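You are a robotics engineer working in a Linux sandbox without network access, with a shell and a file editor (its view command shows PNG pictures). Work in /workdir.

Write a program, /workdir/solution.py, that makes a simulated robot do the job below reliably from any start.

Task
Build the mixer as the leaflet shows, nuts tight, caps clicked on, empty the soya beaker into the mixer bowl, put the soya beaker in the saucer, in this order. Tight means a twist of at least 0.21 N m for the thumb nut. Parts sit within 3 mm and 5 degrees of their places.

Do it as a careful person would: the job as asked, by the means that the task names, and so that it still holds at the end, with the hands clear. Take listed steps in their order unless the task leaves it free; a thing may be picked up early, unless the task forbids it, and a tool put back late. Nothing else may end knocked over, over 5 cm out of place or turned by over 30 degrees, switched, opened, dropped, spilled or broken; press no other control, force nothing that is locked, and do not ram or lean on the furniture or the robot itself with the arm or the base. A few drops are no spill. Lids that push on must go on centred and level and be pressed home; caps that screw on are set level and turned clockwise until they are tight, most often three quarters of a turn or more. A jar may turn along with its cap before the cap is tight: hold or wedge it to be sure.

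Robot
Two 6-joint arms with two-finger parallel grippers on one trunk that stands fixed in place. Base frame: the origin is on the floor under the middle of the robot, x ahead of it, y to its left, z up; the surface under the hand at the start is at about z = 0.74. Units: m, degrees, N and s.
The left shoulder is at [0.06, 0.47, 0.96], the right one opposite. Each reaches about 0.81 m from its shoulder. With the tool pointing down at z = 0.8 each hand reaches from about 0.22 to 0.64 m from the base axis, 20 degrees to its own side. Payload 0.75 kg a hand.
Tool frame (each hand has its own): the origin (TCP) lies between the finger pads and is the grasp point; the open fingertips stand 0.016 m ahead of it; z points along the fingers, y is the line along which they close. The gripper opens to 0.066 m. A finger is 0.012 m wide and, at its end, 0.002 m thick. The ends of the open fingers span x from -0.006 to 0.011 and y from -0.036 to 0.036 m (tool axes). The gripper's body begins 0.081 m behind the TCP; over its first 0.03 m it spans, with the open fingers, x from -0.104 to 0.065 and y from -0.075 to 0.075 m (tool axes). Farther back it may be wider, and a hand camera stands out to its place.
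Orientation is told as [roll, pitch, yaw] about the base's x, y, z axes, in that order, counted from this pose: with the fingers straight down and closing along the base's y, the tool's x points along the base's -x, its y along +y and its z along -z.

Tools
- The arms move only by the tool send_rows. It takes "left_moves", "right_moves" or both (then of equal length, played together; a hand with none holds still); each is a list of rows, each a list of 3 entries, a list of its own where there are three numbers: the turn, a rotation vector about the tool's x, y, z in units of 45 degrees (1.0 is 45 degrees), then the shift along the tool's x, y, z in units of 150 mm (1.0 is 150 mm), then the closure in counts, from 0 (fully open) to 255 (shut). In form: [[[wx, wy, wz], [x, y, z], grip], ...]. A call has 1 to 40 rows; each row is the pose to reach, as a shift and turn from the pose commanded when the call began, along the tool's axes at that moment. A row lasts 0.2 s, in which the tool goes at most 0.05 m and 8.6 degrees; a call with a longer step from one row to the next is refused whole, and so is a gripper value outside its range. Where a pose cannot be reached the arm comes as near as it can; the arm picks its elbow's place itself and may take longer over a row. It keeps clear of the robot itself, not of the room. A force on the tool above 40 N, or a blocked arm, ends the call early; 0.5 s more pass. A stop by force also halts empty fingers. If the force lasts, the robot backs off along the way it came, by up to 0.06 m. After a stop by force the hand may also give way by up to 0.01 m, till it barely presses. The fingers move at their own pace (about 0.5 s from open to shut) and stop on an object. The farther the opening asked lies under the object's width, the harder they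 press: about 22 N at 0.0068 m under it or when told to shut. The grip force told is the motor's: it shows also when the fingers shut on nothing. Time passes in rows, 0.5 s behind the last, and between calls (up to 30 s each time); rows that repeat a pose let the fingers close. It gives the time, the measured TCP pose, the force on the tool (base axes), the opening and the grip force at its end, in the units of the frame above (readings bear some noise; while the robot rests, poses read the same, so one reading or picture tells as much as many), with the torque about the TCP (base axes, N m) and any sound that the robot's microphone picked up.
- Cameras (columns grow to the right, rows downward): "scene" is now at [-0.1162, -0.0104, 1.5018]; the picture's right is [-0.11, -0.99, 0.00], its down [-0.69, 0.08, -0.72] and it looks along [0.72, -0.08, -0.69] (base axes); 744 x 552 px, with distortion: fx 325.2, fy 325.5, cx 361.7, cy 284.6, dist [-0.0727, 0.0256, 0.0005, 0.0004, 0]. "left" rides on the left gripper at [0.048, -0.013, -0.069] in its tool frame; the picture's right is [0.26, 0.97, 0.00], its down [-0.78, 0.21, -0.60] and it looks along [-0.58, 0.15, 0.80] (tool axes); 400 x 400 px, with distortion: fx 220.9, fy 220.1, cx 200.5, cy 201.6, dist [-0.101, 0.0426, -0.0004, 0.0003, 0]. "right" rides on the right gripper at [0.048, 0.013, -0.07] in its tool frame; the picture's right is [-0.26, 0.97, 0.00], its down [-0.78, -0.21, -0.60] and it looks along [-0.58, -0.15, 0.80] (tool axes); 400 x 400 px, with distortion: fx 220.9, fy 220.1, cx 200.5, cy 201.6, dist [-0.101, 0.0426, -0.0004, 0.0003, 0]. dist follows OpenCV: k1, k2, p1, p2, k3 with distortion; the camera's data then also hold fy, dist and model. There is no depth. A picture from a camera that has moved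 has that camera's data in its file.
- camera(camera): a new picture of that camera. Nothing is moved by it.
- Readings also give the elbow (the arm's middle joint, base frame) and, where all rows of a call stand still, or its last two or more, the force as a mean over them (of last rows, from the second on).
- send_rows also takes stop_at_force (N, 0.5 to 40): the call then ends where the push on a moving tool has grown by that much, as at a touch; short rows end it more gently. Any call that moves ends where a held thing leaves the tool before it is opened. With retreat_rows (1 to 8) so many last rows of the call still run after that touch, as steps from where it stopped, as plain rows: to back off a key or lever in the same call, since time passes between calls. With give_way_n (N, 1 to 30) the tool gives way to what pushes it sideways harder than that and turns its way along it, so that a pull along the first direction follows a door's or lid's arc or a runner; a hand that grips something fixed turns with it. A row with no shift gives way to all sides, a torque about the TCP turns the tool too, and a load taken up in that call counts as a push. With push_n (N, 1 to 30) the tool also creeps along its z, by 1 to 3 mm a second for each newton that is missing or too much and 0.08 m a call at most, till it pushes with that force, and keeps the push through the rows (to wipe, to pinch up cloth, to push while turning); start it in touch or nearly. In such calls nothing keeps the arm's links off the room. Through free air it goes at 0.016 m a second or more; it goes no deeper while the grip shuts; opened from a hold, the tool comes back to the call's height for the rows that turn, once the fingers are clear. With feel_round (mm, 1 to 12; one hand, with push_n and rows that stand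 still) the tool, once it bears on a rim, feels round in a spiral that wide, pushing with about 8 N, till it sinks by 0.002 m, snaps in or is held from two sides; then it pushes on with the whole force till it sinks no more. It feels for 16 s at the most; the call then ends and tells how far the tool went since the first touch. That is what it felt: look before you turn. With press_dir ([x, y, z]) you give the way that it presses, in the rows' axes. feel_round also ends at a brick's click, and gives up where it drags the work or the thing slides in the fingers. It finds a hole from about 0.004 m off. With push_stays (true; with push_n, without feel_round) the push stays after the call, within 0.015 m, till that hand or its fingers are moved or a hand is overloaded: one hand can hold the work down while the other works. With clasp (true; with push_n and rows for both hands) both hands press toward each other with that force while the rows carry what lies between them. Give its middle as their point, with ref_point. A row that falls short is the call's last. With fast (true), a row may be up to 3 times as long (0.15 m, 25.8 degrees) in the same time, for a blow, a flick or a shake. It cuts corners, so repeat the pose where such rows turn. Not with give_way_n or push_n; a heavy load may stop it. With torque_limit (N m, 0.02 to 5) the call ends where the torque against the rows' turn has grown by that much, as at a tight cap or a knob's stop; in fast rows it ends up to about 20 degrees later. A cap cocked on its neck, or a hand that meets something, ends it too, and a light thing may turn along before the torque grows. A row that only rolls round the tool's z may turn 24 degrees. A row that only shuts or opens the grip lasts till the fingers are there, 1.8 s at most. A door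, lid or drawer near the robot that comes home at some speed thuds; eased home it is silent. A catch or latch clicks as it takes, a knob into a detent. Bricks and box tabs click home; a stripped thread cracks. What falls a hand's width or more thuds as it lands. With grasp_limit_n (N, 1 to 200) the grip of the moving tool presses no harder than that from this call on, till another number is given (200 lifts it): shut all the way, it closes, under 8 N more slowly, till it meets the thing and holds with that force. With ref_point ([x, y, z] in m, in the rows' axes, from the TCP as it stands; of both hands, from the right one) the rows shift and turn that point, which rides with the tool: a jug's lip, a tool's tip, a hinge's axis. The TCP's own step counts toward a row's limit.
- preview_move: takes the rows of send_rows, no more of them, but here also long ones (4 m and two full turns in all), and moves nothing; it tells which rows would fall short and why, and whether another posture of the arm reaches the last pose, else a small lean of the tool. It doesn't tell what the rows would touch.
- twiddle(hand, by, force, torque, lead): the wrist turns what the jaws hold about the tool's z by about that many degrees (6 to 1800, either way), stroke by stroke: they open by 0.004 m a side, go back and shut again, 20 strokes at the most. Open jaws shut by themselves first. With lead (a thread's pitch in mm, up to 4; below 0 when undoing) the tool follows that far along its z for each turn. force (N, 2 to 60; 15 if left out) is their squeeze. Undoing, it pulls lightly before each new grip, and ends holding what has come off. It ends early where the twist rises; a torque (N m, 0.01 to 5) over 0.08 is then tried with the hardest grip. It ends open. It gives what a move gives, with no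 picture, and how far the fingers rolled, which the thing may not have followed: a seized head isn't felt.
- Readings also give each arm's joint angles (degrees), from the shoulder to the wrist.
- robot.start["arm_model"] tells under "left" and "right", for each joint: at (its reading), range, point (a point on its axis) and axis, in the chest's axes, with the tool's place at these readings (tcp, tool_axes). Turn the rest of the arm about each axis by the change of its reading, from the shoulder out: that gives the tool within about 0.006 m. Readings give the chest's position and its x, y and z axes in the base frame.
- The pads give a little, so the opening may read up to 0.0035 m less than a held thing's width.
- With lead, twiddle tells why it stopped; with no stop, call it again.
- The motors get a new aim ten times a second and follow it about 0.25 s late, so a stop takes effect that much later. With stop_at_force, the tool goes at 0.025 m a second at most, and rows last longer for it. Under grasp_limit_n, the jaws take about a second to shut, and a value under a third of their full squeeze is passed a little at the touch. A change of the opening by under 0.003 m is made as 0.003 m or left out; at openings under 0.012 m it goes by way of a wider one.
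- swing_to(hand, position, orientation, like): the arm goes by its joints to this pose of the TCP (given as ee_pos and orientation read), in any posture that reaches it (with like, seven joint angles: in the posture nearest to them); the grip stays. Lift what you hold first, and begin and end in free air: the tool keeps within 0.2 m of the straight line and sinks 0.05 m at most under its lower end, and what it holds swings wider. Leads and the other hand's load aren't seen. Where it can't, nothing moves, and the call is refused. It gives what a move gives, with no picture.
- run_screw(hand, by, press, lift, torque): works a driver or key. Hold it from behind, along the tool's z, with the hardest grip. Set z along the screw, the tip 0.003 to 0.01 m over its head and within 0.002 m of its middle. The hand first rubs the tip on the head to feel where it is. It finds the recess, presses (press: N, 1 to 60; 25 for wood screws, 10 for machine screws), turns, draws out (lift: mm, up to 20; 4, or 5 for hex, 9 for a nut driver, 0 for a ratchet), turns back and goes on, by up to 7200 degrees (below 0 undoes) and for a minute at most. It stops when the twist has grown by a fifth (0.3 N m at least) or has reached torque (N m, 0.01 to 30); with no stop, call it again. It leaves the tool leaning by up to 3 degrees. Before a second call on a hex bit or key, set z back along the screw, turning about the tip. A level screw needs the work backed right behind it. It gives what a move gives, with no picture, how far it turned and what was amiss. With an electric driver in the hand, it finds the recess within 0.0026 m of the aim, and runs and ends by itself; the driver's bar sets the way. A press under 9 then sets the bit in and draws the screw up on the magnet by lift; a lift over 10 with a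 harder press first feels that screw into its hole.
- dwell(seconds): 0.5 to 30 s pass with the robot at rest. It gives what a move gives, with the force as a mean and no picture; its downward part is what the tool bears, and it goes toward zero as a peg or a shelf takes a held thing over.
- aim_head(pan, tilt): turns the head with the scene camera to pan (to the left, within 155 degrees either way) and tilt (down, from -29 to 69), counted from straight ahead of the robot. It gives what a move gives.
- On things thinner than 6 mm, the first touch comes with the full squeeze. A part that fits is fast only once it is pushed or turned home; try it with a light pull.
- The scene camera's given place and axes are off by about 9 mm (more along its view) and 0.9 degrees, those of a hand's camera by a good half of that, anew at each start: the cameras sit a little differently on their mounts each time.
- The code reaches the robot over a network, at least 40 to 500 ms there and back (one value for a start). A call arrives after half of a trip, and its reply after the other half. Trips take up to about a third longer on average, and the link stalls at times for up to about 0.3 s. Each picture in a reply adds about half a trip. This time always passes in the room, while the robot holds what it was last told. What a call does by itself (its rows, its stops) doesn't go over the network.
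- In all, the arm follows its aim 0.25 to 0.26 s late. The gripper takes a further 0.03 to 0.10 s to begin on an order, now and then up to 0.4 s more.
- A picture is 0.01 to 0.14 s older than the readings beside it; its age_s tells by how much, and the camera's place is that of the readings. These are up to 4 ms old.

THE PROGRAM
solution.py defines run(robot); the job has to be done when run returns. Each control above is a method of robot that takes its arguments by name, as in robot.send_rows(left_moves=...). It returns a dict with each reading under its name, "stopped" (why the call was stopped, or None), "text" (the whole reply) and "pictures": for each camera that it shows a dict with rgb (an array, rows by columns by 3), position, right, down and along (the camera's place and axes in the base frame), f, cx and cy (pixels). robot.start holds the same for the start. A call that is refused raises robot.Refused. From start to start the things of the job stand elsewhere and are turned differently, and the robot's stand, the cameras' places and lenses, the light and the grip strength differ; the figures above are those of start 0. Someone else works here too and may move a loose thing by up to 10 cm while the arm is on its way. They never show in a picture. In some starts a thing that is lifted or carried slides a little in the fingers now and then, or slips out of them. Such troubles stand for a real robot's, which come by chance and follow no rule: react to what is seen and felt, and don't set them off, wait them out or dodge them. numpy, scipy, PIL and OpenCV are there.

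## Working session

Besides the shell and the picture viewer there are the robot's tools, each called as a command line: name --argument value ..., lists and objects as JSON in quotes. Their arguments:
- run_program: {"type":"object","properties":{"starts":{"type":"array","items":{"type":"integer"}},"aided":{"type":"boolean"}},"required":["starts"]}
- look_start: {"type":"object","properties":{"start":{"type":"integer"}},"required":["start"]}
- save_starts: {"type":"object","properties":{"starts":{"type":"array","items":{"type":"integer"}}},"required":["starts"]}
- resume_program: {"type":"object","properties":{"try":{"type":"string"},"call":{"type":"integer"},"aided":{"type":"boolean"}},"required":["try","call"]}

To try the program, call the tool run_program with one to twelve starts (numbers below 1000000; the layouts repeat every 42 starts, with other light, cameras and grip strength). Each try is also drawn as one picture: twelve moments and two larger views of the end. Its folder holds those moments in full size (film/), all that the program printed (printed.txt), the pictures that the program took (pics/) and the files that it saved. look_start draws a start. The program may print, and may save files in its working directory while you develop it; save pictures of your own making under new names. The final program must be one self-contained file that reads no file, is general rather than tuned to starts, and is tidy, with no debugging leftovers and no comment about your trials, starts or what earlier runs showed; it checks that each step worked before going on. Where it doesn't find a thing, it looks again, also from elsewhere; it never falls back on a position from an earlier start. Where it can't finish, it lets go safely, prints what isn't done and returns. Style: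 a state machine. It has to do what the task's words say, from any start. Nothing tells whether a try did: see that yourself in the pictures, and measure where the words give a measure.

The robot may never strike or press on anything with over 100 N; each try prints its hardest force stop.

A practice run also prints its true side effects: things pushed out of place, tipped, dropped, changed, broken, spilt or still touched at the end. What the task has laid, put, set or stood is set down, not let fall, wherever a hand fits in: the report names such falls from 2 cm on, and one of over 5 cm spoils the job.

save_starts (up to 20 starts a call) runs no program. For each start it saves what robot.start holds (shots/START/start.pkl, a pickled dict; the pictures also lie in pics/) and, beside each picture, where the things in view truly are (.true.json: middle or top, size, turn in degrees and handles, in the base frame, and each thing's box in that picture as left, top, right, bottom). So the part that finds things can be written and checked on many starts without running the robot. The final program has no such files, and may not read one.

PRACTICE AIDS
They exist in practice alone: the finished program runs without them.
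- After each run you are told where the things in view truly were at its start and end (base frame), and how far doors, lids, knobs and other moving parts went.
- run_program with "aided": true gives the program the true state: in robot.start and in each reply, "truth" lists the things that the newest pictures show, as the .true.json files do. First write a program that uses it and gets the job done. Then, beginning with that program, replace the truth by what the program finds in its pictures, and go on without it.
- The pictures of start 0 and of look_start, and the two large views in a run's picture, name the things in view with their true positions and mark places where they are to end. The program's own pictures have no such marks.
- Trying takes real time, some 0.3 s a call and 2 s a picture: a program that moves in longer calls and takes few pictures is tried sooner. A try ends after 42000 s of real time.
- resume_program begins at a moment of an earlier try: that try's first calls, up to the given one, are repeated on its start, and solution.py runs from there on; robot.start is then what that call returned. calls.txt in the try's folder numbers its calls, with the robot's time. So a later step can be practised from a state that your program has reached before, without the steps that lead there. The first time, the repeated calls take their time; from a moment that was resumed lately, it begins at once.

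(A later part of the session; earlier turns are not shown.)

```bash
cd /workdir && cat src/z_job.py
```

```text
# ---------------------------------------------------------------------------
# The job, as a state machine
# ---------------------------------------------------------------------------

# The leaflet's steps: the part, its parent, and in mm its x and z on that and its Seat's three heights.
LEAFLET = [
    ("bowl", "stand", 0, 14, 6, 6, 1.5),
    ("paddle", "bowl", 0, 4, 16, 16, 1.5),
    ("sleeve", "stand", POST_X, 14, 123, 123, 1.5),
    ("sleeve", "stand", -POST_X, 14, 123, 123, 1.5),
    ("bridge", "stand", 0, 109, 28, 44, 1.5),
    ("bush", "bridge", 0, 0, 42, 42, 1.5),
    ("nut", "stand", POST_X, 119, 18, 18, 9),
    ("nut", "stand", -POST_X, 119, 18, 18, 9),
    ("crank", "paddle", 0, 111, 22, 22, 3.5),
    ("crank cap", "crank", CRANK_PIN_X, 12, 22, 22, 9),
    ("shaft cap", "paddle", 0, 122, 11, 11, 7),
]
SURVEY = {"left": [(0.34, 0.28), (0.58, 0.28), (0.52, 0.04), (0.34, 0.06)],
          "right": [(0.34, -0.52), (0.6, -0.5), (0.62, -0.27), (0.58, -0.05), (0.34, -0.04), (0.36, -0.27)]}
MOST_SETBACKS = 14
MOST_SEARCHES = 4
CHECKS = 3


class Step:
    """One part to fit, and how far that has got."""

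    def __init__(self, world, name, parent, x, z, *heights):
        self.name, self.presses = name, 0
        self.seat = Seat(world[parent], pose(p=(x * MM, 0, z * MM)), *np.array(heights) * MM)
        self.undo()

    @property
    def miss(self):
        return (self.thing.local - self.seat.local)[:3, 3]

    def undo(self):
        self.thing, self.checks, self.seated, self.done = None, 0, False, False

    def confirm(self, shift, tilt):
        """The part sits in its seat, with so many millimetres and degrees of play."""
        self.thing.home = self.seat.local[:3, 3]
        self.thing.play = np.array([shift * MM, shift * MM, np.inf, tilt * DEG, tilt * DEG, np.inf])
        self.seated, self.done = True, self.seat.proud < 5 * MM

    def guide_by(self, other):
        """From now on the part is kept in line by that of another step."""
        drop = (self.thing.pose - other.thing.pose)[2, 3]
        self.thing.attach(other.thing)
        self.seat = self.seat._replace(parent=other.thing, local=pose(p=UP * drop))
        self.confirm(0.4, 0.2)


class Job:
    """Each state is a method that returns the next one."""

    def __init__(self, robot):
        self.robot, self.world = robot, World()
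        self.hands = self.left, self.right = [Hand(robot, self.world, side) for side in ("left", "right")]
        self.left.other, self.right.other = self.right, self.left
        self.stand, self.beaker, self.saucer = (self.world[name] for name in ("stand", "beaker", "saucer"))
        self.steps = [Step(self.world, *entry) for entry in LEAFLET]
        self.building_place, self.plan = None, None
        self.gathered = self.stand_placed = self.room_made = self.emptied = self.beaker_placed = self.inspected = False
        self.setbacks, self.surveys, self.searches, self.stagings = Counter(), 0, Counter(), Counter()

    def run(self):
        state = self.wake
        while state:
            try:
                state = state()
            except (Setback, self.robot.Refused) as setback:
                print("Setback:", setback)
                self.setbacks[self.left_to_do()[:1]] += 1
                state = self.recover if self.setbacks[self.left_to_do()[:1]] < MOST_SETBACKS else self.give_up

    # What is known

    @property
    def step(self):
        return next((step for step in self.steps if not step.done), None)

    @property
    def lost(self):
        return [thing for thing in self.world.things if thing.loose and (not thing.known or thing.missed > 1)
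                and self.searches[thing] < MOST_SEARCHES]

    def left_to_do(self):
        return tuple(["fit the " + step.name for step in self.steps if not step.done] +
                     ["empty the beaker"] * (not self.emptied) + ["put the beaker in the saucer"] * (not self.beaker_placed))

    def nearest_hand(self, point):
        return self.left if point[1] > 0.04 else self.right

    def destination(self, thing):
        """Where a thing is to go once the stand is at the building place."""
        step = next((step for step in self.steps if step.name == thing.name and not step.thing), None)
        if thing is self.stand:
            return self.building_place
        if thing is self.beaker:
            return raised(self.saucer.pose, SAUCER_FLOOR)
        return self.destination(step.seat.parent) @ step.seat.local if step else thing.pose

    def targets(self, step):
        """The poses that will do for a step's part. The crank is to lie along the bridge."""
        seated = step.seat.parent.pose @ step.seat.local
        if step.name != "crank":
            return KINDS[step.name].alike(seated)
        return [T for T in KINDS["paddle"].alike(seated) if abs(T[:3, 0] @ self.stand.pose[:3, 0]) > 0.7]

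    # States

    def wake(self):
        for hand in self.hands:
            hand.wake()
        return self.survey

    def choose(self):
        step = self.step
        if self.lost:
            return self.seek
        if not all(thing.known for thing in self.world.things if thing.name not in ("board", "leaflet")
                   if thing.name in (step and step.name, "stand") or not step):
            return self.give_up
        if not self.gathered:
            return self.gather
        if not self.stand_placed:
            return self.walk_stand
        if not self.room_made:
            return self.make_room
        if step and step.checks:
            return self.check_seat
        if step:
            return self.fetch if not step.seated else self.tighten_nut if step.name == "nut" else self.press_cap
        if not self.emptied:
            return self.empty_beaker
        return self.place_beaker if not self.beaker_placed else self.inspect if not self.inspected else self.finish

    def survey(self):
        """Looks over the whole table, from other places each time, and finds what isn't known."""
        views, shift = [], rot_z(2.4 * self.surveys)[:, 0] * 0.05 * bool(self.surveys)
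        self.surveys += 1
        for hand in sorted(self.hands, key=lambda hand: hand.parked):
            for xy in SURVEY[hand.side]:
                with contextlib.suppress(NoViewpoint):
                    views.append(hand.peer(np.r_[xy, TABLE_Z] + shift, 0.36, unit(6 * shift - UP), high=True))
        for thing in self.lost:
            if thing.name == "bowl" and self.surveys == 1:
                measure_table(self.world, views)
            self.searches[thing] = 0 if find(thing, views, most=4 + 4 * self.surveys) else self.searches[thing] + 1
        return self.choose

    def seek(self):
        """Looks for a lost thing round about where it was; after that, everywhere."""
        thing = self.lost[0]
        if self.searches[thing]:
            return self.survey
        self.searches[thing], thing.known, views = 1, False, []
        point = np.r_[thing.middle[:2], TABLE_Z]
        for offset in ((0, 0, 0), (-0.05, 0.06, 0), (-0.05, -0.06, 0)):
            with contextlib.suppress(NoViewpoint):
                views.append(self.nearest_hand(point).peer(point + offset, 0.32, high=True))
        if views and find(thing, views, 0.65):
            self.searches[thing] = 0
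        return self.choose

    def gather(self):
        """Drags in the parts that lie where neither hand can take them."""
        self.world.blocked = []
        for thing in self.world.standing():
            if thing.kind.pinches and remoteness(self.hands, thing.middle) > 0.02:
                self.examine(thing)
                if not plan_carry(self.hands, thing, thing.pose, [thing.pose], LIFT, rough=True):
                    if self.drag_in(thing):
                        return self.choose
                    self.world.blocked += [thing] * (thing.middle[0] > 0.5 and self.stagings[self.stand] < 8)
        self.gathered = True
        return self.choose

    def walk_stand(self):
        """Clears the stand's way and swings it on by one pull, till it stands well for the work."""
        self.building_place = self.stand.pose
        self.world.reserved = [(MIXER, self.building_place)]
        self.stagings[self.stand] += 1
        tried = set()
        for _, swings, in_the_way in plan_walks(self.hands, self.stand):
            if not swings or self.stagings[self.stand] > 30:
                self.stand_placed, self.world.blocked = not self.world.blocked, []
                self.gathered = not self.stand_placed
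                return self.choose
            attempt = *swings[0][:3], *in_the_way
            pulling = attempt not in tried and plan_pull(self.hands, self.stand, swings[0], *in_the_way)
            tried.add(attempt)
            if pulling:
                break
        else:
            raise Setback("the stand can't be drawn nearer")
        self.building_place = pose_at(swings[-1].places[-1])
        self.world.reserved = [(MIXER, self.building_place)]
        cramped = [] if in_the_way or self.world.blocked else [thing for thing in self.cramped() if not self.stagings[thing]]
        self.world.reserved += [(self.stand.shape, pose_at(place)) for swing in swings for place in swing.places[::2]]
        if in_the_way:
            self.stage_any(in_the_way)
        elif not self.stage_some(cramped):
            hand, grasp = pulling
            self.gathered = not self.world.blocked
            pull(hand, self.stand, swings[0], grasp)
            hand.look(self.stand)
            hand.peer(self.stand.middle, 0.3, wanted=[self.stand])
        return self.choose

    def make_room(self):
        """Moves away the parts that the finished mixer would put out of reach."""
        self.room_made = not self.stage_some([thing for thing in self.cramped() if self.stagings[thing] < 5])
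        return self.choose

    def fetch(self):
        """Picks up the next part, or first moves it to where that is easier."""
        step, plans = self.step, []
        things = [step.thing] if step.thing else [thing for thing in self.world.all(step.name) if thing.loose]
        thing = min(things, key=lambda thing: (self.stagings[thing], norm(thing.middle - self.right.shoulder)))
        self.examine(thing)
        targets, rise = self.targets(step), step.seat.rise + 0.02
        plan = plan_carry(self.hands, thing, thing.pose, targets, rise)
        if thing.loose and (not plan or plan.cost > 6 and self.stagings[thing] < 2):
            staging = plan_staging(self.hands, thing, self.right, targets, rise)
            if staging and (not plan or staging.cost + 2.5 < plan.cost):
                self.stage(thing, staging)
                return self.choose
        if not plan:
            if not self.drag_in(thing):
                self.clear_round(thing)
            return self.choose
        self.plan, step.checks = plan, CHECKS * (not thing.loose)
        (pick_up if thing.loose else take_hold)(thing, plan)
        step.undo()
        return self.fit

    def fit(self):
        """Brings the held part down to its seat and lets it go there."""
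        step, hand = self.step, self.plan.hand
        fitting = Fitting(hand, step.seat, self.plan)
        self.left.clicked = self.right.clicked = False
        if not fitting.engaged:
            fitting.approach()
            if not fitting.find_way_in(step.seat.entry):
                raise Setback("the %s does not find its way in" % step.name)
        fitting.work_down()
        if step.name == "crank":
            fitting.turn_along(self.stand)
        step.thing, step.checks = hand.held, CHECKS
        fitting.let_go()
        return self.check_seat

    def check_seat(self):
        """Makes sure by eye that the part sits where it belongs."""
        step = self.step
        step.checks -= 1
        if not self.shows(step.thing, 25 * (CHECKS - 1 - step.checks)):
            if not step.checks:
                step.thing.lose()
                step.undo()
            raise Setback("the %s does not show in its place" % step.name)
        step.checks = 0
        if step.miss[2] > step.seat.proud + 1.5 * MM or norm(step.miss[:2]) > 4 * MM:
            raise Setback("the %s is not home" % step.name)
        step.confirm(2 if step.name == "bowl" else 1.2, 10 if step.name == "crank" else 1.2)
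        if step.name == "bush":
            next(other for other in self.steps if other.name == "paddle").guide_by(step)
        return self.choose

    def tighten_nut(self):
        step = self.step
        step.seated = step.done = tighten(self.right, step.thing, step.seat)
        if not step.done:
            raise Setback("the nut did not get tight")
        return self.choose

    def press_cap(self):
        step = self.step
        press(self.right, step.thing)
        step.presses += 1
        self.world["crank"].loosen(variances([0, 0, 1], [4, 4, 0]))
        step.done = any(hand.clicked for hand in self.hands) or step.presses > 2 and step.miss[2] < MM
        if not step.done:
            step.seated = step.presses % 3 > 0
            raise Setback("the %s did not click" % step.name)
        return self.choose

    def empty_beaker(self):
        """Pours with whichever hand can; hands the beaker over to the right one by way of the table if need be."""
        beaker, self.beaker_placed = self.beaker, False
        starts = {hand: pouring_starts(hand, beaker, self.stand) for hand in self.hands}
        plans = [plan_carry([hand], beaker, beaker.pose, start[0], 0.0, start[1]) for hand, start in starts.items() if start]
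        plan = min(filter(None, plans), key=first, default=None)
        if not plan:
            start = starts[self.right]
            self.stage(beaker, start and plan_staging(self.hands, beaker, self.right, start[0], 0.0, start[1]))
            return self.choose
        origin = beaker.pose
        pick_up(beaker, plan)
        pour(plan.hand, self.stand)
        self.emptied = True
        if plan.hand is self.right:
            set_down(plan.hand, origin, (origin @ plan.grasp.held)[:3, :3])
        return self.place_beaker

    def place_beaker(self):
        """Stands the beaker in the saucer, and looks into it."""
        beaker, hand = self.beaker, self.left
        targets = beaker.kind.alike(raised(self.saucer.pose, SAUCER_FLOOR))
        if not beaker.held:
            plan = plan_carry([hand], beaker, beaker.pose, targets, LIFT)
            if not plan:
                self.stage(beaker, plan_staging(self.hands, beaker, hand, targets, LIFT))
                return self.choose
            pick_up(beaker, plan)
        set_down(hand, *easiest_target(hand, targets, self.saucer), self.saucer)
        view = hand.peer(apply(beaker.pose, UP * 0.085), 0.17, wanted=[beaker, self.saucer])
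        if beaker.missed or norm((beaker.pose - self.saucer.pose)[:2, 3]) > 0.015:
            raise Setback("the beaker does not stand in the saucer")
        self.beaker_placed, self.emptied = True, not shows_beans(view, beaker)
        if not self.emptied:
            raise Setback("there are still beans in the beaker")
        return self.choose

    def inspect(self):
        """A last look at the whole mixer."""
        self.inspected = True
        for step in self.steps:
            if step.name != "bush" and not self.shows(step.thing) or norm(step.miss) > 3 * MM:
                print("In doubt: the %s may not sit as it should" % step.name)
        return self.choose

    def recover(self):
        """Gets the hands free and empty again."""
        for hand in self.hands:
            if not hand.parked:
                hand.relax()
                if hand.held:
                    self.unload(hand)
                else:
                    hand.set_grip(max(hand.gap, 0.02), 2)
                    hand.withdraw()
        return self.choose

    def give_up(self):
        for hand in self.hands:
            with contextlib.suppress(Setback, self.robot.Refused):
                if hand.held:
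                    self.unload(hand)
        return self.finish()

    def finish(self):
        for hand in self.hands:
            with contextlib.suppress(Setback, self.robot.Refused):
                hand.park()
        print("Not done: " + ", ".join(self.left_to_do()) if self.left_to_do() else "The job is done.")

    # Actions that several states share

    def examine(self, thing):
        """Looks from close by at a thing that may have toppled, from above and toward one of its ends."""
        if thing.kind.topples and thing.loose and not thing.examined and (thing.name != "sleeve" or thing.pose[2, 2] < 0.9):
            hand = self.nearest_hand(thing.middle)
            outward = unit((thing.middle - hand.shoulder) * [1, 1, 0])
            axis = thing.pose[:3, 2] * np.sign(thing.pose[:3, 2] @ outward) if abs(thing.pose[2, 2]) < 0.5 else outward
            thing.known = False
            views = [hand.peer(thing.middle, 0.135 + thing.shape.radius, sight) for sight in (-UP, unit(axis - UP))]
            if not make_out(thing, views):
                raise Setback("the %s is not where it was seen" % thing.name)

    def shows(self, thing, side=0):
        """Looks at a part on the mixer from up to three sides. True as soon as it shows."""
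        hand = self.nearest_hand(thing.middle)
        outward = unit((thing.middle - hand.shoulder) * [1, 1, 0])
        for turn in (side, side + 50, side - 50):
            with contextlib.suppress(NoViewpoint):
                hand.peer(thing.middle, 0.14 + thing.shape.radius, unit(rot_z(turn * DEG) @ outward - 0.8 * UP))
                if hand.look(thing.parent, thing) or hand.seen[thing]:
                    return True
        return False

    def cramped(self):
        """The parts that could not be taken once the mixer stands at the building place."""
        for thing in self.world.standing():
            near = plate_distances(place_of(self.building_place), thing.middle[None, :2])[0] < 0.16 + thing.shape.radius
            if near and thing.kind.pinches and thing.name not in ("bowl", "paddle"):
                self.examine(thing)
                plan = plan_carry(self.hands, thing, thing.pose, [thing.pose], LIFT, rough=True, foresee=True)
                if not plan or plan.opening - plan.grasp.pinch.width < 7 * MM:
                    yield thing

    def stage_some(self, things):
        """Like stage_any, but tells whether it worked."""
        with contextlib.suppress(NoWay):
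            return bool(things) and not self.stage_any(things)

    def stage(self, thing, plan):
        self.stagings[thing] += 1
        if not plan or self.stagings[thing] > 8:
            raise NoWay("there is no handier place for the %s" % thing.name)
        pick_up(thing, plan)
        set_down(plan.hand, plan.target, (plan.target @ plan.grasp.held)[:3, :3])

    def stage_any(self, things):
        """Moves the first of the things that can be taken to a handier place."""
        for thing in things:
            self.examine(thing)
            finisher = self.left if thing.name in ("bowl", "beaker") else self.right
            plan = plan_staging(self.hands, thing, finisher, thing.kind.alike(self.destination(thing)), LIFT)
            if plan:
                self.stage(thing, plan)
            if plan or self.drag_in(thing):
                return
            thing.stuck += 1
        raise NoWay("the %s can't be moved" % things[0].name)

    def drag_in(self, thing):
        """Drags a remote thing to where it is easier to take, if that can be done."""
        plan = thing.loose and not thing.kind.vessel and self.stagings[thing] < 8 and plan_drag(self.hands, thing)
        if plan:
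            self.stagings[thing] += 1
            drag(thing, plan)
        return bool(plan)

    def clear_round(self, thing):
        """Moves a neighbour away from a thing that the fingers can't get at."""
        back = inv(thing.pose)
        gaps = {other: thing.shape.distance(apply(back @ other.pose, other.shape.cloud), 0.15)
                for other in self.world.standing(thing) if other.loose and other.kind.pinches}
        near = sorted((other for other in gaps if gaps[other] < 0.15), key=lambda other: gaps[other] + 0.03 * self.stagings[other])
        if not near:
            raise NoWay("the %s can't be taken" % thing.name)
        self.world.reserved.append((thing.shape, thing.pose))
        self.stage_any(near)

    def unload(self, hand):
        """Lifts what a hand holds clear of the mixer and sets it on the table."""
        thing = hand.held
        over_mixer = plate_distances(place_of(self.stand.pose), thing.middle[None, :2])[0] == 0
        hand.lift(max(TABLE_Z + 0.16 - thing.pose[2, 3], 0.01) if over_mixer else 0.02)
        hand.check()
        hand.look(thing)
        put_aside(hand)


def run(robot):
    Job(robot).run()
```

```bash
cd /workdir && cat dev/aid.py && cat src/k_seat.py
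```

```text
import pickle,os,io,time,sys,traceback
np.set_printoptions(precision=1,suppress=True,linewidth=200)
NAMES={'mixer stand':'stand','mixer bowl':'bowl','mixer paddle':'paddle','mixer bridge':'bridge','long sleeve':'sleeve','shaft bush':'bush','mixer crank':'crank','thumb nut':'nut','shaft cap':'shaft cap','crank cap':'crank cap','soya beaker':'beaker','saucer':'saucer','peg board':'board'}
RESUME=None; UNTIL=None
class Spy:
    def __init__(self,robot): self.r=robot; self.start=robot.start; self.Refused=robot.Refused; self.n=0; self.t=0; self.last=None; self.truth=None
    def __getattr__(self,name):
        f=getattr(self.r,name)
        def g(**k):
            self.n+=1; r=f(**k); self.t=r.get('t',self.t)
            if name!='camera': self.last=r
            else: self.truth=r.get('truth')
            ex={a:b for a,b in r.items() if not a.startswith(('left','right','chest','head','stop')) and a not in('t','text','truth','pictures') and b}
            if ex: log('   ++',str(ex)[:200])
            if r.get('stopped') and 'torque_limit' not in k: log('   !!',r['stopped'][11:90])
            return r
        return g
SPY=None; LOGF=None
def log(*a): print('%5d'%SPY.n,*a,file=LOGF,flush=True)
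def save(name,obj):
    class P(pickle.Pickler):
        def persistent_id(s,o):
            if o is SPY: return 'robot'
            if isinstance(o,Picture): return 'pic'
            if isinstance(o,type) and globals().get(o.__name__) is o and o.__module__==Spy.__module__: return 'c:'+o.__name__
            if isinstance(o,Shape): return 's:'+next(n for n,x in shapes().items() if x is o)
    with open(f'ck/{name}.pkl','wb') as f: P(f).dump((SPY.n,obj))
def shapes(): return {**{n:k.shape for n,k in KINDS.items()},'PEG':PEG,'MIXER':MIXER}
def load(path):
    class U(pickle.Unpickler):
        def persistent_load(s,i): return SPY if i=='robot' else None if i=='pic' else shapes()[i[2:]] if i[0]=='s' else globals()[i[2:]]
    SPY.n,obj=U(open(path,'rb')).load()
    for t in obj.world.things: t.__dict__.setdefault('failed',[])
    for t in obj.world.things: t.__dict__.setdefault('home',None)
    for t in obj.steps:
        t.__dict__.setdefault('presses',0)
        if 'checks' not in t.__dict__:
            t.checks=0
            if t.name=='crank': t.seat=t.seat._replace(proud=3.5*MM)
            if t.seated:
                d=t.done; t.confirm(2 if t.name=='bowl' else 1.2,10 if t.name=='crank' else 1.2); t.done=d
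                if t.name=='bush': obj.steps[1].guide_by(t)
    for t in obj.hands: t.__dict__.setdefault('clicked',False)
    obj.world.__dict__.setdefault('blocked',[])
    return obj
def show(view,things,name):
    z=2; im=np.clip(view.level*np.array([200,180,150])*0.9,0,255).astype(np.uint8)[:,:,::-1]; im=cv2.resize(np.ascontiguousarray(im),None,fx=z,fy=z,interpolation=cv2.INTER_CUBIC)
    for t,ok in things.items():
        c=Contour(view,t.shape,inv(view.pose)@t.pose,blockers_for(t,view.pose))
        for u,v in np.round((c.pixels[::2]+.5)*z-.5).astype(int): im[v:v+2,u:u+2]=(255,0,255) if ok else (0,0,255)
    cv2.putText(im,name,(5,25),0,.9,(0,255,255),2); cv2.imwrite('look/'+name+'.jpg',im)
def wrapped(owner,name):
    def deco(f):
        old=getattr(owner,name) if owner else globals()[name]
        new=lambda *a,**k:f(old,*a,**k)
        setattr(owner,name,new) if owner else globals().__setitem__(name,new)
    return deco
LOOKLOG=[]; FITS={}
@wrapped(Fit,'__init__')
def _(old,self,picture,shape,*a,**k):
    old(self,picture,shape,*a,**k); FITS[id(shape)]=max(FITS.get(id(shape),0),self.support)
@wrapped(Hand,'look')
def _(old,self,*w,**k):
    FITS.clear(); r=old(self,*w,**k); show(self.view,self.seen,'%04d'%SPY.n); v=self.view
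    LOOKLOG.append(dict(n=SPY.n,side=self.side,q=v.q,gap=v.gap,cam=v.pose,key=int(v.rgb.astype(np.int64).sum()),tc=v.rgb[9,9]/np.maximum(v.level[9,9],1e-9),wanted=[t.name for t in w],seen=[(t.name,ok) for t,ok in self.seen.items()],truth=SPY.truth,est=[(t.name,t.pose,t.held) for t in self.world.things if t.known]))
    bad=['%s:%s %.2f'%(t.name,ok,FITS.get(id(t.shape),0)) for t,ok in self.seen.items() if ok is False or (not ok and t in w)]
    if bad: log('   look',*bad)
    return r
@wrapped(None,'pick_up')
def _(old,thing,plan):
    log('  pick',thing.name,plan.hand.side,'cost %.1f lean %d w %.0f'%(plan.cost,plan.grasp.lean,plan.grasp.pinch.width*1e3),thing.middle*1e3,'->',plan.target[:3,3]*1e3); old(thing,plan); log('   gap %.1f'%(plan.hand.gap*1e3),'in hand',(thing.local-inv(plan.grasp.held))[:3,3]*1e3,'turn',pose_gap(thing.local,inv(plan.grasp.held))[3:]/DEG)
@wrapped(None,'pull')
def _(old,hand,stand,drag,grasp):
    p0=place_of(stand.pose); old(hand,stand,drag,grasp); log('  pull',hand.side,drag.end,round(drag.turn/DEG),'creep'*bool(drag.creep),p0*[1e3,1e3,57.3],'want',drag.places[-1]*[1e3,1e3,57.3],'guess',place_of(stand.pose)*[1e3,1e3,57.3])
@wrapped(None,'drag')
def _(old,thing,plan):
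    log('  drag',thing.name,plan.hand.side,thing.pose[:3,3]*1e3,'->',plan.target[:3,3]*1e3); old(thing,plan)
@wrapped(None,'find')
def _(old,thing,*a,**k):
    r=old(thing,*a,**k)
    if not r or thing.merit<.7 or JOB.surveys>1 or len(a)>1: log('  find',thing.name,r,'%.2f'%thing.merit,thing.middle*1e3)
    return r
@wrapped(None,'make_out')
def _(old,thing,views):
    r=old(thing,views); show(views[-1],{thing:r},'%04dm'%SPY.n); log('  make_out',thing.name,r,'%.2f'%thing.merit,'axis',thing.pose[:3,2]*10); return r
def at(F): return F.place*1e3
Fitting.pecked=lambda F,entry:log('   peck off',F.offset[:2]*1e3,'at',at(F))
@wrapped(Fitting,'rattle')
def _(old,F,*a,**k): h=F.height; old(F,*a,**k); log('   rattle %.1f'%(h*1e3),at(F))
@wrapped(Fitting,'let_go')
def _(old,F):
    a=at(F); r=old(F); log('   let go at',a,'seen',r,(F.thing.local-F.seat.local)[:3,3]*1e3); return r
@wrapped(Arm,'bear')
def _(old,h,q,force,point):
    r=old(h,q,force,point); log('    bear',force,'at',apply(h.pose,point)*1e3,'read',h.force,'gap %.1f'%(h.gap*1e3)); return r
@wrapped(Arm,'send')
def _(old,h,c,**o):
    q=h.q[5]; r=old(h,c,**o)
    if 'torque_limit' in o: log('    stroke %.0f twist %.2f gap %.1f'%((h.q[5]-q)/DEG,h.twist,h.gap*1e3),h.stopped and h.stopped[:30] or '')
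    return r
@wrapped(Arm,'relax')
def _(old,h,*a):
    if h.twist<-.25: log('    final twist %.2f'%h.twist)
    return old(h,*a)
def run(robot):
    global SPY,LOGF,JOB
    SPY=Spy(robot); LOGF=open('dev.log','w'); os.makedirs('ck',exist_ok=True); os.makedirs('look',exist_ok=True)
    if RESUME: JOB=job=load(RESUME); state=job.choose
    else: JOB=job=Job(SPY); state=job.wake
    try:
        while state:
            if state.__name__=='choose': save('%04d'%SPY.n,job)
            else: log('== %s'%state.__name__,'(%s)'%(job.left_to_do() or [''])[0],'t %.0f'%SPY.t,*[place_of(job.stand.pose)*[1e3,1e3,57.3]]*(state.__name__=='walk_stand'))
            if UNTIL and UNTIL(job,state): break
            try: state=state()
            except (Setback,robot.Refused) as e:
                log('SETBACK',e,'/'.join(f.name for f in traceback.extract_tb(e.__traceback__)[1:] if f.name not in('<lambda>','_')))
                job.setbacks[job.left_to_do()[:1]]+=1; state=job.recover if job.setbacks[job.left_to_do()[:1]]<min(MOST_SETBACKS,6) else job.give_up
    except Exception: log(traceback.format_exc()); print('CRASH')
    pickle.dump(LOOKLOG,open('looks.pkl','wb'))
    log('stand',place_of(job.stand.pose)*[1e3,1e3,57.3],'t %.0f'%SPY.t,'setbacks',sum(job.setbacks.values()))
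# ---------------------------------------------------------------------------
# Fitting a held part onto a pin or into a hole, tightening nuts, pressing caps home
# ---------------------------------------------------------------------------

# Where a part belongs: its pose on a parent, the height over that pose at which it first has to
# find its way in, the height from which it comes down, and how high it may stay when let go.
Seat = namedtuple("Seat", "parent local entry rise proud")

SEARCH = [np.zeros(3)] * 2 + [rot_z(a * DEG)[:, 0] * r * MM for r, turns in
                              ((1.4, (0, 180, 60, 240, 120, 300)), (0, (0,)), (2.5, range(30, 1100, 135)),
                               (3.4, range(0, 1080, 108)))
                              for a in turns]
CRANK_DROOP = pose(rot_y(7.5 * DEG), UP * 1.6 * MM)  # its end sinks to the bridge till the shaft cap is on
PITCH = 1.25 * MM
LEAST_TWIST = 0.21 + 0.08  # what makes a nut tight, and what the wrist's friction adds to the reading


class Fitting:
    """Brings the part in a hand down to its seat."""

    def __init__(self, hand, seat, plan):
        self.hand, self.seat, self.thing = hand, seat, hand.held
        turn = heading((inv(seat.parent.pose) @ plan.target)[:, 0])
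        self.local = seat.local @ pose(rot_z(turn - wrap(turn, 90 * DEG)))
        self.tool_axes = (plan.target @ plan.grasp.held)[:3, :3]
        self.offset, self.rattles = np.zeros(3), 0

    @property
    def foot(self):
        return self.thing.local[:3, 3]

    @property
    def place(self):
        """Where the part is, counted from its seat."""
        return (inv(self.seat.parent.pose @ self.local) @ self.thing.pose)[:3, 3]

    @property
    def height(self):
        return self.place[2]

    @property
    def engaged(self):
        """Whether the part is already on its pin or in its hole."""
        return norm(self.place[:2]) < 4 * MM and self.height < self.seat.entry - 3 * MM

    def goal(self, height):
        """The tool's pose that holds the part in line with its seat, at a height over it."""
        seated = self.seat.parent.pose @ self.local
        R = seated[:3, :3] if self.thing.kind.period else self.tool_axes @ self.thing.local[:3, :3]
        return pose(rot_between(R[:, 2], seated[:3, 2]) @ R, apply(seated, UP * height) + self.offset) @ inv(self.thing.local)

    def look(self):
        return self.hand.look(self.seat.parent, self.thing, others=4)

    def approach(self):
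        """Comes in by way of a place from which the camera sees past the part to its seat."""
        hand, seat = self.hand, self.seat
        above = self.goal(seat.rise + 0.02)
        aside = nudged(above, np.r_[unit(above[:3, 0] * [1, 1, 0]) * -0.025, 0, 0, 0])
        if hand.solve(aside) is not None and hand.clearance(hand.world.obstacles(), aside) > 8 * MM and hand.route(aside):
            hand.travel(aside)
            self.look()
        hand.travel(self.goal(seat.rise + 0.02))
        self.look()
        hand.move(self.goal(seat.rise + 0.006))
        hand.check()
        self.look()
        if seat.rise > seat.entry + MM:
            hand.settle(self.goal(seat.rise + HOVER), self.foot, across=1.2 * MM, tries=3)
            hand.move(self.goal(seat.entry + HOVER), 0.008, contact=True)
            hand.check()
            self.look()

    def find_way_in(self, entry, depth=7 * MM):
        """Pecks at the entry, on and then around where it is seen, until the part sinks in."""
        hand, middle, rims = self.hand, self.offset, [entry]
        for count, offset in enumerate(SEARCH):
            self.offset = middle + offset
            hand.settle(self.goal(entry), self.foot, across=0.7 * MM, along=2 * MM, tries=4, hover=HOVER)
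            hand.dip(self.foot, self.height - entry + depth)
            hand.check()
            if entry - 0.6 * depth < self.height < np.median(rims) - 1.2 * MM:
                hand.dip(self.foot, 1.5 * depth)
                hand.check()
            self.pecked(entry)
            if self.height < max(entry - 0.6 * depth, 1.5 * MM):
                self.offset = middle + 0.8 * offset
                return True
            rims.append(self.height)
            hand.dip(self.foot, -HOVER)
            if count % 2 == 0:
                self.look()
        return False

    def pecked(self, entry):
        pass

    def sink(self):
        """Goes on down till the part is home or something stops it."""
        hand, proud = self.hand, self.seat.proud
        while self.height > proud + 6 * MM:
            aim = max(self.height - 20 * MM, proud)
            hand.move(self.goal(aim), 0.008, contact=True)
            hand.check()
            if self.height > aim + 4 * MM:
                break
        for push in (5 * MM, 10 * MM):
            hand.dip(self.foot, np.clip(self.height - proud + 2 * MM, 0, 5 * MM) + push)
            hand.check()
            if self.height < proud:
                break
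        hand.relax()

    def rattle(self, reach, turn, bearing=6 * MM):
        """Bears lightly on the part and sways it to and fro through the middle of its play."""
        hand, path = self.hand, []
        goal = self.goal(self.height - bearing)
        foot = apply(goal, self.foot)
        for k in range(25):
            sway = rot_z(k * 10 * DEG + self.rattles)[:, 0] * reach * np.sin(k * np.pi / 3)
            R = rot_z(turn * np.sin(k * np.pi / 4))
            path.append(hand.readings_for(pose(R, foot - R @ foot + sway) @ goal))
        self.rattles += 1
        hand.follow(path, contact=True)
        hand.check()

    def work_down(self):
        """Works the part down past every ledge on its way. True if it gets home."""
        for _ in range(6):
            self.sink()
            if self.height < self.seat.proud + 0.5 * MM:
                return True
            self.rattle(6 * MM, 2.5 * DEG * bool(self.thing.kind.period))
        return False

    def turn_along(self, stand):
        """Turns the part, and the shaft with it, till it lies along the stand."""
        self.look()
        turn = wrap(heading(stand.pose[:, 0]) - heading(self.thing.pose[:, 0]), np.pi)
        if abs(turn) > 1.5 * DEG:
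            self.seat.parent.local = self.seat.parent.local @ pose(rot_z(turn))
            self.seat.parent.loosen(variances(0, [0, 0, 3]))
            self.hand.move(self.hand.pose @ self.thing.local @ pose(rot_z(turn)) @ inv(self.thing.local), contact=True)

    def let_go(self):
        """Leaves the part on its parent, draws back and looks at it."""
        hand, thing, seat = self.hand, self.thing, self.seat
        height = max(self.height, 0)
        hand.let_go()
        R = self.local[:3, :3] if thing.kind.period else np.eye(3)
        local, doubt = pose(R, seat.local[:3, 3] + UP * height / 2), 0.4
        if thing.name == "crank":
            local, doubt = local @ CRANK_DROOP, 2
        thing.reset(seat.parent, local, variances([0.6, 0.6, 1 + height / MM], [doubt, doubt, 2]))
        hand.withdraw()
        return hand.look(seat.parent, thing)


def tighten(hand, nut, seat):
    """Runs a nut down its thread stroke by stroke and then pulls it tight. True if it bears the twist."""
    stand, axis_point = seat.parent, np.array([0, 0, 12 * MM])
    height = np.clip((nut.local - seat.local)[2, 3], 0, 7 * MM)

    def over_nut(above, roll):
        T = raised(pose(TOOL_DOWN, apply(stand.pose, seat.local[:3, 3])), height + 19 * MM + above)
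        for _ in range(2):
            T = T @ pose(rot_z(roll - hand.readings_for(T)[5]))
        return T

    def roll(by, step, **options):
        start, count = hand.command.copy(), int(abs(by) / step) + 1
        sinking = np.eye(6)[1] * -PITCH / (2 * np.pi) / hand.levers(axis_point)[2, 1] * bool(options)
        return hand.send([start + (np.eye(6)[5] + sinking) * by * (k + 1) / count for k in range(count)], **options)

    hand.set_grip(0.042)
    hand.travel(over_nut(0.03, -150 * DEG))
    twist, wanted = 0.0, 0.38
    for stroke in range(14):
        hand.look(stand, nut, others=1)
        if stroke == 0:
            hand.settle(over_nut(0.03, -150 * DEG), axis_point, across=1.5 * MM, along=5 * MM, tries=2)
            hand.move(over_nut(0, -150 * DEG), 0.01)
        hand.settle(over_nut(0, -150 * DEG), axis_point, across=1.2 * MM, along=1.2 * MM, tries=3)
        hand.check()
        hand.set_grip(0, 2)
        if not 0.022 < hand.gap < 0.03:
            hand.set_grip(0.042, 2)
            raise Setback("the fingers did not close on the nut")
        if height > 6 * MM:
            hand.dip(axis_point, 4 * MM)
        start = hand.q[5]
        roll(295 * DEG, 12 * DEG, torque_limit=0.15)
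        height = max(0.0, height - (hand.q[5] - start) / (2 * np.pi) * PITCH)
        if hand.stopped:
            wanted, end = max(wanted - 0.025, LEAST_TWIST), min(hand.q[5] + 45 * DEG, hand.HIGHEST[5])
            while hand.command[5] < end and twist < 0.38:
                hand.ramp(hand.command + np.eye(6)[5] * 2.2 * DEG, 1, 1)
                twist = max(twist, -hand.twist)
                if hand.stopped:
                    break
        hand.relax()
        hand.set_grip(0.042, 2)
        nut.local = raised(nut.local, height - (nut.local - seat.local)[2, 3])
        nut.loosen(variances([0, 0, 1.0], 0))
        if twist > wanted:
            hand.withdraw()
            hand.look(stand, nut)
            return (nut.local - seat.local)[2, 3] < 2 * MM
        roll(-150 * DEG - hand.q[5], 22 * DEG)
        hand.check()
        hand.look(nut, others=0)
        height = np.clip((nut.local - seat.local)[2, 3], 0, 7 * MM)
    hand.withdraw()
    return False


def press(hand, cap):
    """Presses on a cap with the fingertips, harder and harder till it clicks."""
    obstacles, options = hand.world.obstacles(cap), []

    def on_top(R, above):
        return pose(R, apply(cap.pose, UP * cap.shape.corners[:, 2].max()) + UP * above - R @ TIP)

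    for yaw, lean in itertools.product(range(0, 360, 20), (0, -8, 8, -15, 15)):
        T = on_top(rot_z(yaw * DEG) @ rot_y(lean * DEG) @ TOOL_DOWN, 0)
        if hand.clearance(obstacles, raised(T, -8 * MM), 5 * MM) > 3 * MM:
            options.append((hand.strain(T) + hand.strain(raised(T, 0.03)) + hand.view_cost(T) + (lean / 10) ** 2, T))
    R = min(options, key=first, default=(0, hand.home))[1][:3, :3]
    hand.set_grip(0.03)
    hand.travel(on_top(R, 0.028))
    hand.move(on_top(R, 0.01))
    if not hand.look(cap.parent, cap) and not hand.look(cap):
        raise Setback("the %s does not show on its pin" % cap.name)
    hand.set_grip(5 * MM, 2)
    hand.settle(on_top(R, 0), TIP, across=0.8 * MM, hover=HOVER)
    hand.dip(TIP, 2 * HOVER)
    touch = apply(hand.pose, TIP)
    for force in range(4, 35, 3):
        hand.bear(hand.q, -UP * force, TIP)
        if hand.clicked and force > 8 or hand.stopped or norm((apply(hand.pose, TIP) - touch)[:2]) > 6 * MM:
            break
    hand.relax(4)
    hand.lift(0.02)
    hand.set_grip(0.03)
    cap.loosen(variances([0, 0, 4], 0))
    hand.look(cap.parent, cap)
```

```bash
cd /workdir && cat src/j_carry.py
```

```text
# ---------------------------------------------------------------------------
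# Carrying: choosing a grasp that suits both ends of the way, picking up, setting down
# ---------------------------------------------------------------------------

Plan = namedtuple("Plan", "cost hand grasp opening back target")
LIFT = 0.035
HOVER = 4 * MM
HOPELESS = 25.0
SAUCER_FLOOR = 4.5 * MM


def meets_table(T):
    """A quick test of tool poses: whether the gripper's body, its camera or a fingertip would be in the table."""
    corners = np.array([(-108, 80, -76), (-108, -80, -76), (72, 80, -76), (72, -80, -76), (72, 0, -60), (9, 0, 16)]) * MM
    return (T[..., 2, :3] @ corners.T).min(-1) + T[..., 2, 3] < TABLE_Z - 2 * MM


def carrying_costs(hand, ways, start, targets, rise, finesse, extra=None):
    """How awkward it is for the arm to go with each grasp (rows) from start to each target (columns).
    extra gives a further cost for the tool's poses at the targets."""
    at_start = start @ np.array([way.entry for way in ways])
    cost = (0.5 * hand.strain(at_start) + 0.1 * hand.strain(raised(at_start, LIFT)) + 0.3 * hand.view_cost(at_start) +
            [0.3 * (way.lean / 45) ** 2 + 0.5 * way.pinch.rough for way in ways])
    costs, some = np.full((len(ways), len(targets)), np.inf), np.isfinite(cost) & ~meets_table(at_start)
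    at_end = targets[None] @ np.array([way.held for way in ways])[some, None]
    roll = hand.readings_for(at_end)[..., 5] - hand.readings_for(at_start[some])[:, None, 5]
    costs[some] = cost[some, None] + 0.05 * np.abs(roll) + finesse * (
        0.5 * hand.strain(at_end) + 0.5 * hand.strain(raised(at_end, rise)) + hand.view_cost(at_end) +
        2 * (1 + at_end[..., 2, 2])) + (extra(at_end) if extra else 0) + np.where(meets_table(at_end), np.inf, 0)
    return costs


def exit_room(hand, around, T, pinch, rise):
    """How near the hand comes to other things as it comes down to T, opens and draws back."""
    opening = min(pinch.width + 8 * MM, hand.OPENING)
    poses = [raised(T, height) for height in (0, rise / 2, rise)] + [backed(T, 0.025)]
    return min(hand.clearance(around, P, opening, False) for P in poses)


def carries_level(hand, A, B):
    """Whether the hand can get from A to B, high over the table, without tipping what it holds."""
    def top(T, height, pull):
        return pose(T[:3, :3], np.r_[T[:2, 3] + unit(hand.shoulder[:2] - T[:2, 3]) * pull, height])

    return any(any(hand.level_ways(top(A, height, pull), top(B, height, pull)))
               for height in (0.98, 1.05) for pull in (0, 0.04))


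def plan_carry(hands, thing, start, targets, rise, extra=None, rough=False, foresee=False):
    """The best way to take the thing from start to one of the targets, coming down from rise above it."""
    world, targets, ways = thing.world, np.array(targets), list(grasps(thing.kind, start, rough))
    if not ways:
        return None
    costs = np.array([carrying_costs(hand, ways, start, targets, rise, 0.4 if rough else 1, extra) for hand in hands])
    for failed in thing.failed:
        costs += 1.5 * np.array([[np.abs(np.diag(failed.T @ start[:3, :3] @ way.entry[:3, :3])).min() > 0.95] for way in ways])
    around, near_start = world.obstacles(thing), world.obstacles(thing, foresee=foresee)
    everything = world.obstacles(thing, foresee=foresee)
    everything.add(thing.shape, start)
    entries, exits, best = {}, {}, None
    for h, i, j in zip(*np.unravel_index(np.argsort(costs, None)[:np.isfinite(costs).sum()], costs.shape)):
        hand, way, cost = hands[h], ways[i], costs[h, i, j]
        if best and cost > best.cost or len(exits) > 500:
            break
        if (h, i) not in entries:
            entries[h, i] = hand.access(start @ way.entry, way.pinch, near_start, everything)
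        if entries[h, i]:
            end = raised(targets[j] @ way.held, 2 * MM * rough)
            key = h, way.pinch.width, np.round(end, 2).tobytes()
            if key not in exits:
                exits[key] = exit_room(hand, around, end, way.pinch, rise)
            opening, back, side = entries[h, i]
            cost += 4 * soft(side, 4.5 * MM, MM) + 0.3 * (soft(exits[key], 6 * MM, 0) + soft(opening - way.pinch.width, 0.02, 0))
            if exits[key] > 0.3 * MM and (not best or cost < best.cost) and (
                    not thing.kind.vessel or carries_level(hand, start @ way.held, end)):
                best = Plan(cost, hand, way, opening, back, targets[j])
    return best


def free_spots(thing, R, room_map, shoulder, most):
    """Poses, with their costs, in which the thing may be put aside, turned by R."""
    shape, xy = thing.shape, CELLS[::3, ::3].reshape(-1, 2)
    footprint = (shape.cloud[::max(1, len(shape.cloud) // 60)] - shape.centre) @ R[:2].T
    room = read_map(room_map, xy[:, None] + footprint).min(1)
    reach = np.linalg.norm(xy - shoulder[:2], axis=1)
    costs = 0.5 * ((reach - 0.42) / 0.12) ** 2 + 2 * soft(room, 0.05, 0.012) ** 2 + soft(xy[:, 0], 0.32, 0.26)
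    costs[(room < 0.012) | (xy[:, 0] < 0.27) | (reach > 0.72)] = np.inf
    for _ in range(most):
        k = costs.argmin()
        if np.isfinite(costs[k]):
            yield costs[k], resting_pose(shape, R, xy[k], TABLE_Z)
            costs[np.linalg.norm(xy - xy[k], axis=1) < 0.06] = np.inf


def ways_to_rest(thing):
    """Upright, and on its side as well unless it stands upright now; in every heading that matters.
    A thing that leans or stands on its head need only be tipped so far that it settles by itself."""
    kind, upright = thing.kind, thing.pose[2, 2]
    turns = [rot_z(yaw * DEG) for yaw in range(0, round(kind.period / DEG) or 1, 15)]
    if kind.topples and upright < 0.9:
        tipped = rot_y((16 if upright > 0.5 else 90 if upright > -0.7 else 102) * DEG)
        turns += [rot_z(yaw * DEG) @ tipped for yaw in range(0, 360, 30)]
    return turns


def plan_staging(hands, thing, finisher, targets, rise, extra=None):
    """The best way to put the thing where it is handier for the finishing hand to take it on to the targets.
    The plan's cost is that of both ways."""
    room_map, targets, spots = thing.world.room_map(thing), np.array(targets), []
    for R in ways_to_rest(thing):
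        ways = list(grasps(thing.kind, settled(thing, pose(R))))
        for cost, T in free_spots(thing, R, room_map, finisher.shoulder, 60 if not thing.kind.period and R[2, 2] > 0.99 else 8):
            some = targets[::1 if extra else 1 + len(targets) // 12]
            onward = carrying_costs(finisher, ways, settled(thing, T), some, rise, 1, extra).min()
            spots.append([cost + min(onward, HOPELESS - 5 * T[2, 2]), T, cost, False])
    for _ in range(12):
        spots = sorted(spots, key=first)[:150]
        poses = [(T, spot) for spot in spots for T in thing.kind.alike(spot[1])]
        plan = spots and plan_carry(hands, thing, thing.pose, [T for T, _ in poses], LIFT,
                                    lambda _: np.array([spot[0] for _, spot in poses]), rough=True)
        if not plan:
            return None
        spot = next(spot for T, spot in poses if (T == plan.target).all())
        if spot[3]:
            break
        onward = plan_carry([finisher], thing, settled(thing, spot[1]), targets, rise, extra, foresee=True)
        cost = spot[2] + (onward.cost if onward else HOPELESS - 5 * spot[1][2, 2])
        plan, worse = plan._replace(cost=plan.cost + cost - spot[0]), cost > spot[0] + 0.7
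        spot[0], spot[3] = cost, True
        if not worse:
            break
    return plan


def remoteness(hands, point):
    """How far a point lies too far out, or too close to the trunk, for an easy grasp."""
    return max(min(norm((point - hand.shoulder)[:2]) for hand in hands) - 0.62, 0.28 - point[0], 0)


def plan_drag(hands, thing):
    """A way to drag a remote thing toward the wrist: pinched anyhow, or the bridge by shut fingers in its hub."""
    around, everything = thing.world.obstacles(thing), thing.world.obstacles()
    hooked, options = thing.name == "bridge", []
    points = np.unique([pinch.point for pinch in thing.kind.pinches[:1 if hooked else None]], axis=0)
    opening, floor = 0.0 if hooked else 0.06, thing.world.floor_at(thing.middle)
    for point, yaw, lean in itertools.product(apply(thing.pose, points), ALL_ROUND, (15, 30, 38, 45, -15, -30)):
        R = rot_z(yaw * DEG) @ rot_y(-lean * DEG) @ TOOL_DOWN
        T = pose(R, point - R @ [PAD_X, 0, 10 * MM])
        T = raised(T, floor + 2.5 * MM - apply(T, hand_shape(0).corners)[:, 2].min())
        for hand, length in itertools.product(hands, (0.02, 0.04, 0.07)):
            shift = np.r_[-unit(R[:2, 2]) * length, 0, 0, 0, 0]
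            gain = remoteness(hands, thing.middle) - remoteness(hands, thing.middle + shift[:3])
            if gain > 0.012 and hand.solve(T) is not None and hand.solve(nudged(T, shift), DEG) is not None:
                options.append((np.abs(hand.readings_for(T)[[1, 5]]) @ [2, 0.1] + length - 20 * gain, hand, T, shift))
    for cost, hand, T, shift in sorted(options, key=first):
        ways = [(nudged(T, shift * share), raised(nudged(thing.pose, shift * share), 4 * MM)) for share in (0.3, 0.6, 1)]
        if (hand.clearance(around if hooked else everything, T, opening) > MM and hand.solve(backed(T, 0.04)) is not None and
                all(min(hand.clearance(around, P, opening), around.clearance(thing.shape, Q)) > MM for P, Q in ways)):
            entry = inv(thing.pose) @ T
            return Plan(cost, hand, Grasp(entry, entry, None, 0), opening, 0.04, nudged(thing.pose, shift))
    return None


def drag(thing, plan):
    """Drags the thing along the table. It may turn in the fingers, so it has to be found anew."""
    hand, shift = plan.hand, np.r_[(plan.target - thing.pose)[:2, 3], 0, 0, 0, 0]
    reach_for(thing, plan)
    hand.set_grip(0, 2)
    thing.reset(thing.estimator, plan.target, variances(10, 10))
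    thing.known = thing.examined = False
    hand.move(nudged(hand.pose, shift), 0.006)
    hand.set_grip(plan.opening, 2)
    hand.withdraw()


def reach_for(thing, plan):
    """Brings the fingers round the thing, looking at it twice on the way."""
    hand, planned = plan.hand, thing.pose

    def goal(back):
        return backed(thing.pose @ plan.grasp.entry, back)

    def confirm():
        seen = hand.look(thing, others=2) or hand.look(thing, others=0)
        if not seen or norm(thing.pose[:3, 3] - planned[:3, 3]) > 12 * MM:
            thing.known = not thing.loose
            raise Setback("the %s is not where it was seen" % thing.name)

    hand.set_grip(plan.opening)
    hand.travel(goal(plan.back))
    confirm()
    hand.settle(goal(plan.back), across=2.5 * MM, along=8 * MM, lean=3 * DEG, tries=2)
    hand.move(goal(0.018))
    hand.check()
    confirm()
    hand.settle(goal(0.018), across=1.2 * MM, along=5 * MM, lean=1.5 * DEG, tries=3)
    thing.failed.append(goal(0)[:3, :3])
    hand.move(goal(0), 0.01)
    hand.check()
    if (hand.pose - goal(0))[2, 3] > 6 * MM:
        thing.examined = False
        raise Setback("the fingers are held up at the %s" % thing.name)
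    hand.settle(goal(0), across=1.2 * MM, along=1.0 * MM, lean=1.5 * DEG, tries=3)
    hand.check()


def take_hold(thing, plan):
    reach_for(thing, plan)
    plan.hand.take(thing, plan.grasp)
    thing.failed.clear()


def pick_up(thing, plan):
    hand, world, start = plan.hand, thing.world, thing.pose
    take_hold(thing, plan)
    if thing.name == "sleeve" and start[2, 2] > 0.9 and start[2, 3] > TABLE_Z + 4 * MM:
        world.pegs.append((PEG, start))
    for other in world.standing():
        if other.loose and leaning(other.pose) > 5 * DEG:
            other.examined = False
    hand.lift(LIFT)
    hand.check()
    hand.look(thing, others=1)


def resting_tool_pose(thing, target, tool_axes):
    """The tool's pose, near the planned turn tool_axes, that holds the thing as it would rest at target."""
    R = target[:3, :3] if thing.kind.period else tool_axes @ thing.local[:3, :3]
    R = rot_between(R[:, 2], target[:3, 2]) @ R
    return pose(R, apply(target, thing.shape.centre) - R @ thing.shape.centre) @ inv(thing.local)


def set_down(hand, target, tool_axes, support=None):
    """Lowers what the hand holds till it rests at target, lets go and draws back."""
    thing, around = hand.held, [support] if support else []
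    local = inv(support.pose) @ target if support else target

    def goal(height):
        return raised(resting_tool_pose(thing, support.pose @ local if support else local, tool_axes), height)

    hand.travel(goal(LIFT))
    if not hand.look(*around, thing) and support and support.missed:
        support.known = False
        raise Setback("the %s is not where it was seen" % support.name)
    hand.move(goal(HOVER + 2 * MM), 0.01)
    hand.check()
    foot = apply(thing.local, thing.shape.centre)
    hand.settle(goal(0), foot, across=2 * MM, along=3 * MM, lean=1.5 * DEG, tries=3, hover=HOVER + 2 * MM)
    for _ in range(3):
        aim = min(apply(hand.pose, foot)[2], apply(goal(0), foot)[2]) - 6 * MM
        hand.dip(foot, apply(hand.pose, foot)[2] - aim)
        hand.check()
        if apply(hand.pose, foot)[2] > aim + 2.5 * MM:
            break
    hand.relax()
    hand.let_go()
    thing.reset(thing.estimator, raised(settled(thing, thing.pose), SAUCER_FLOOR * bool(support)),
                variances([2.5, 2.5, 0.2 + bool(support)], [0.05, 0.05, 3]))
    hand.withdraw()
    thing.known = hand.look(thing)
    thing.examined = thing.known and target[2, 2] > 0.99


def easiest_target(hand, targets, support):
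    """Of the poses in which the held thing may be set on a support, the one that suits the arm best, and the tool's axes."""
    obstacles = hand.world.obstacles(support)
    tools = np.array(targets) @ inv(hand.held.local)
    costs = hand.strain(tools) + hand.strain(raised(tools, LIFT)) + hand.view_cost(tools)
    for k in np.argsort(costs)[:np.isfinite(costs).sum()]:
        if exit_room(hand, obstacles, tools[k], hand.pinch, LIFT) > 0 and hand.route(raised(tools[k], LIFT)):
            return targets[k], tools[k][:3, :3]
    raise NoWay("the %s can't be set down as it is held" % hand.held.name)


def put_aside(hand):
    """Sets what the hand holds on a free spot: upright if that can be done, else the way up that it was taken."""
    thing, world = hand.held, hand.world
    room_map, obstacles, options = world.room_map(), world.obstacles(), []
    taken = settled(thing, hand.taken_at)[:3, :3]
    rests = [taken] + [rot_between(taken[:, 2], UP) @ taken] * (abs(taken[2, 2]) < 0.5)
    for yaw, rest in itertools.product(range(0, 360, 20), rests):
        R = rot_z(yaw * DEG) @ rest
        for cost, target in free_spots(thing, R, room_map, hand.shoulder, 12):
            T = target @ inv(thing.local)
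            options.append((cost + hand.strain(T) + hand.strain(raised(T, LIFT)) - R[2, 2], target, T))
    for cost, target, T in sorted(options, key=first):
        if cost < np.inf and exit_room(hand, obstacles, T, hand.pinch, LIFT) > 0 and hand.route(raised(T, LIFT)):
            return set_down(hand, target, T[:3, :3])
    raise Setback("there is no free spot for the %s" % thing.name)
```

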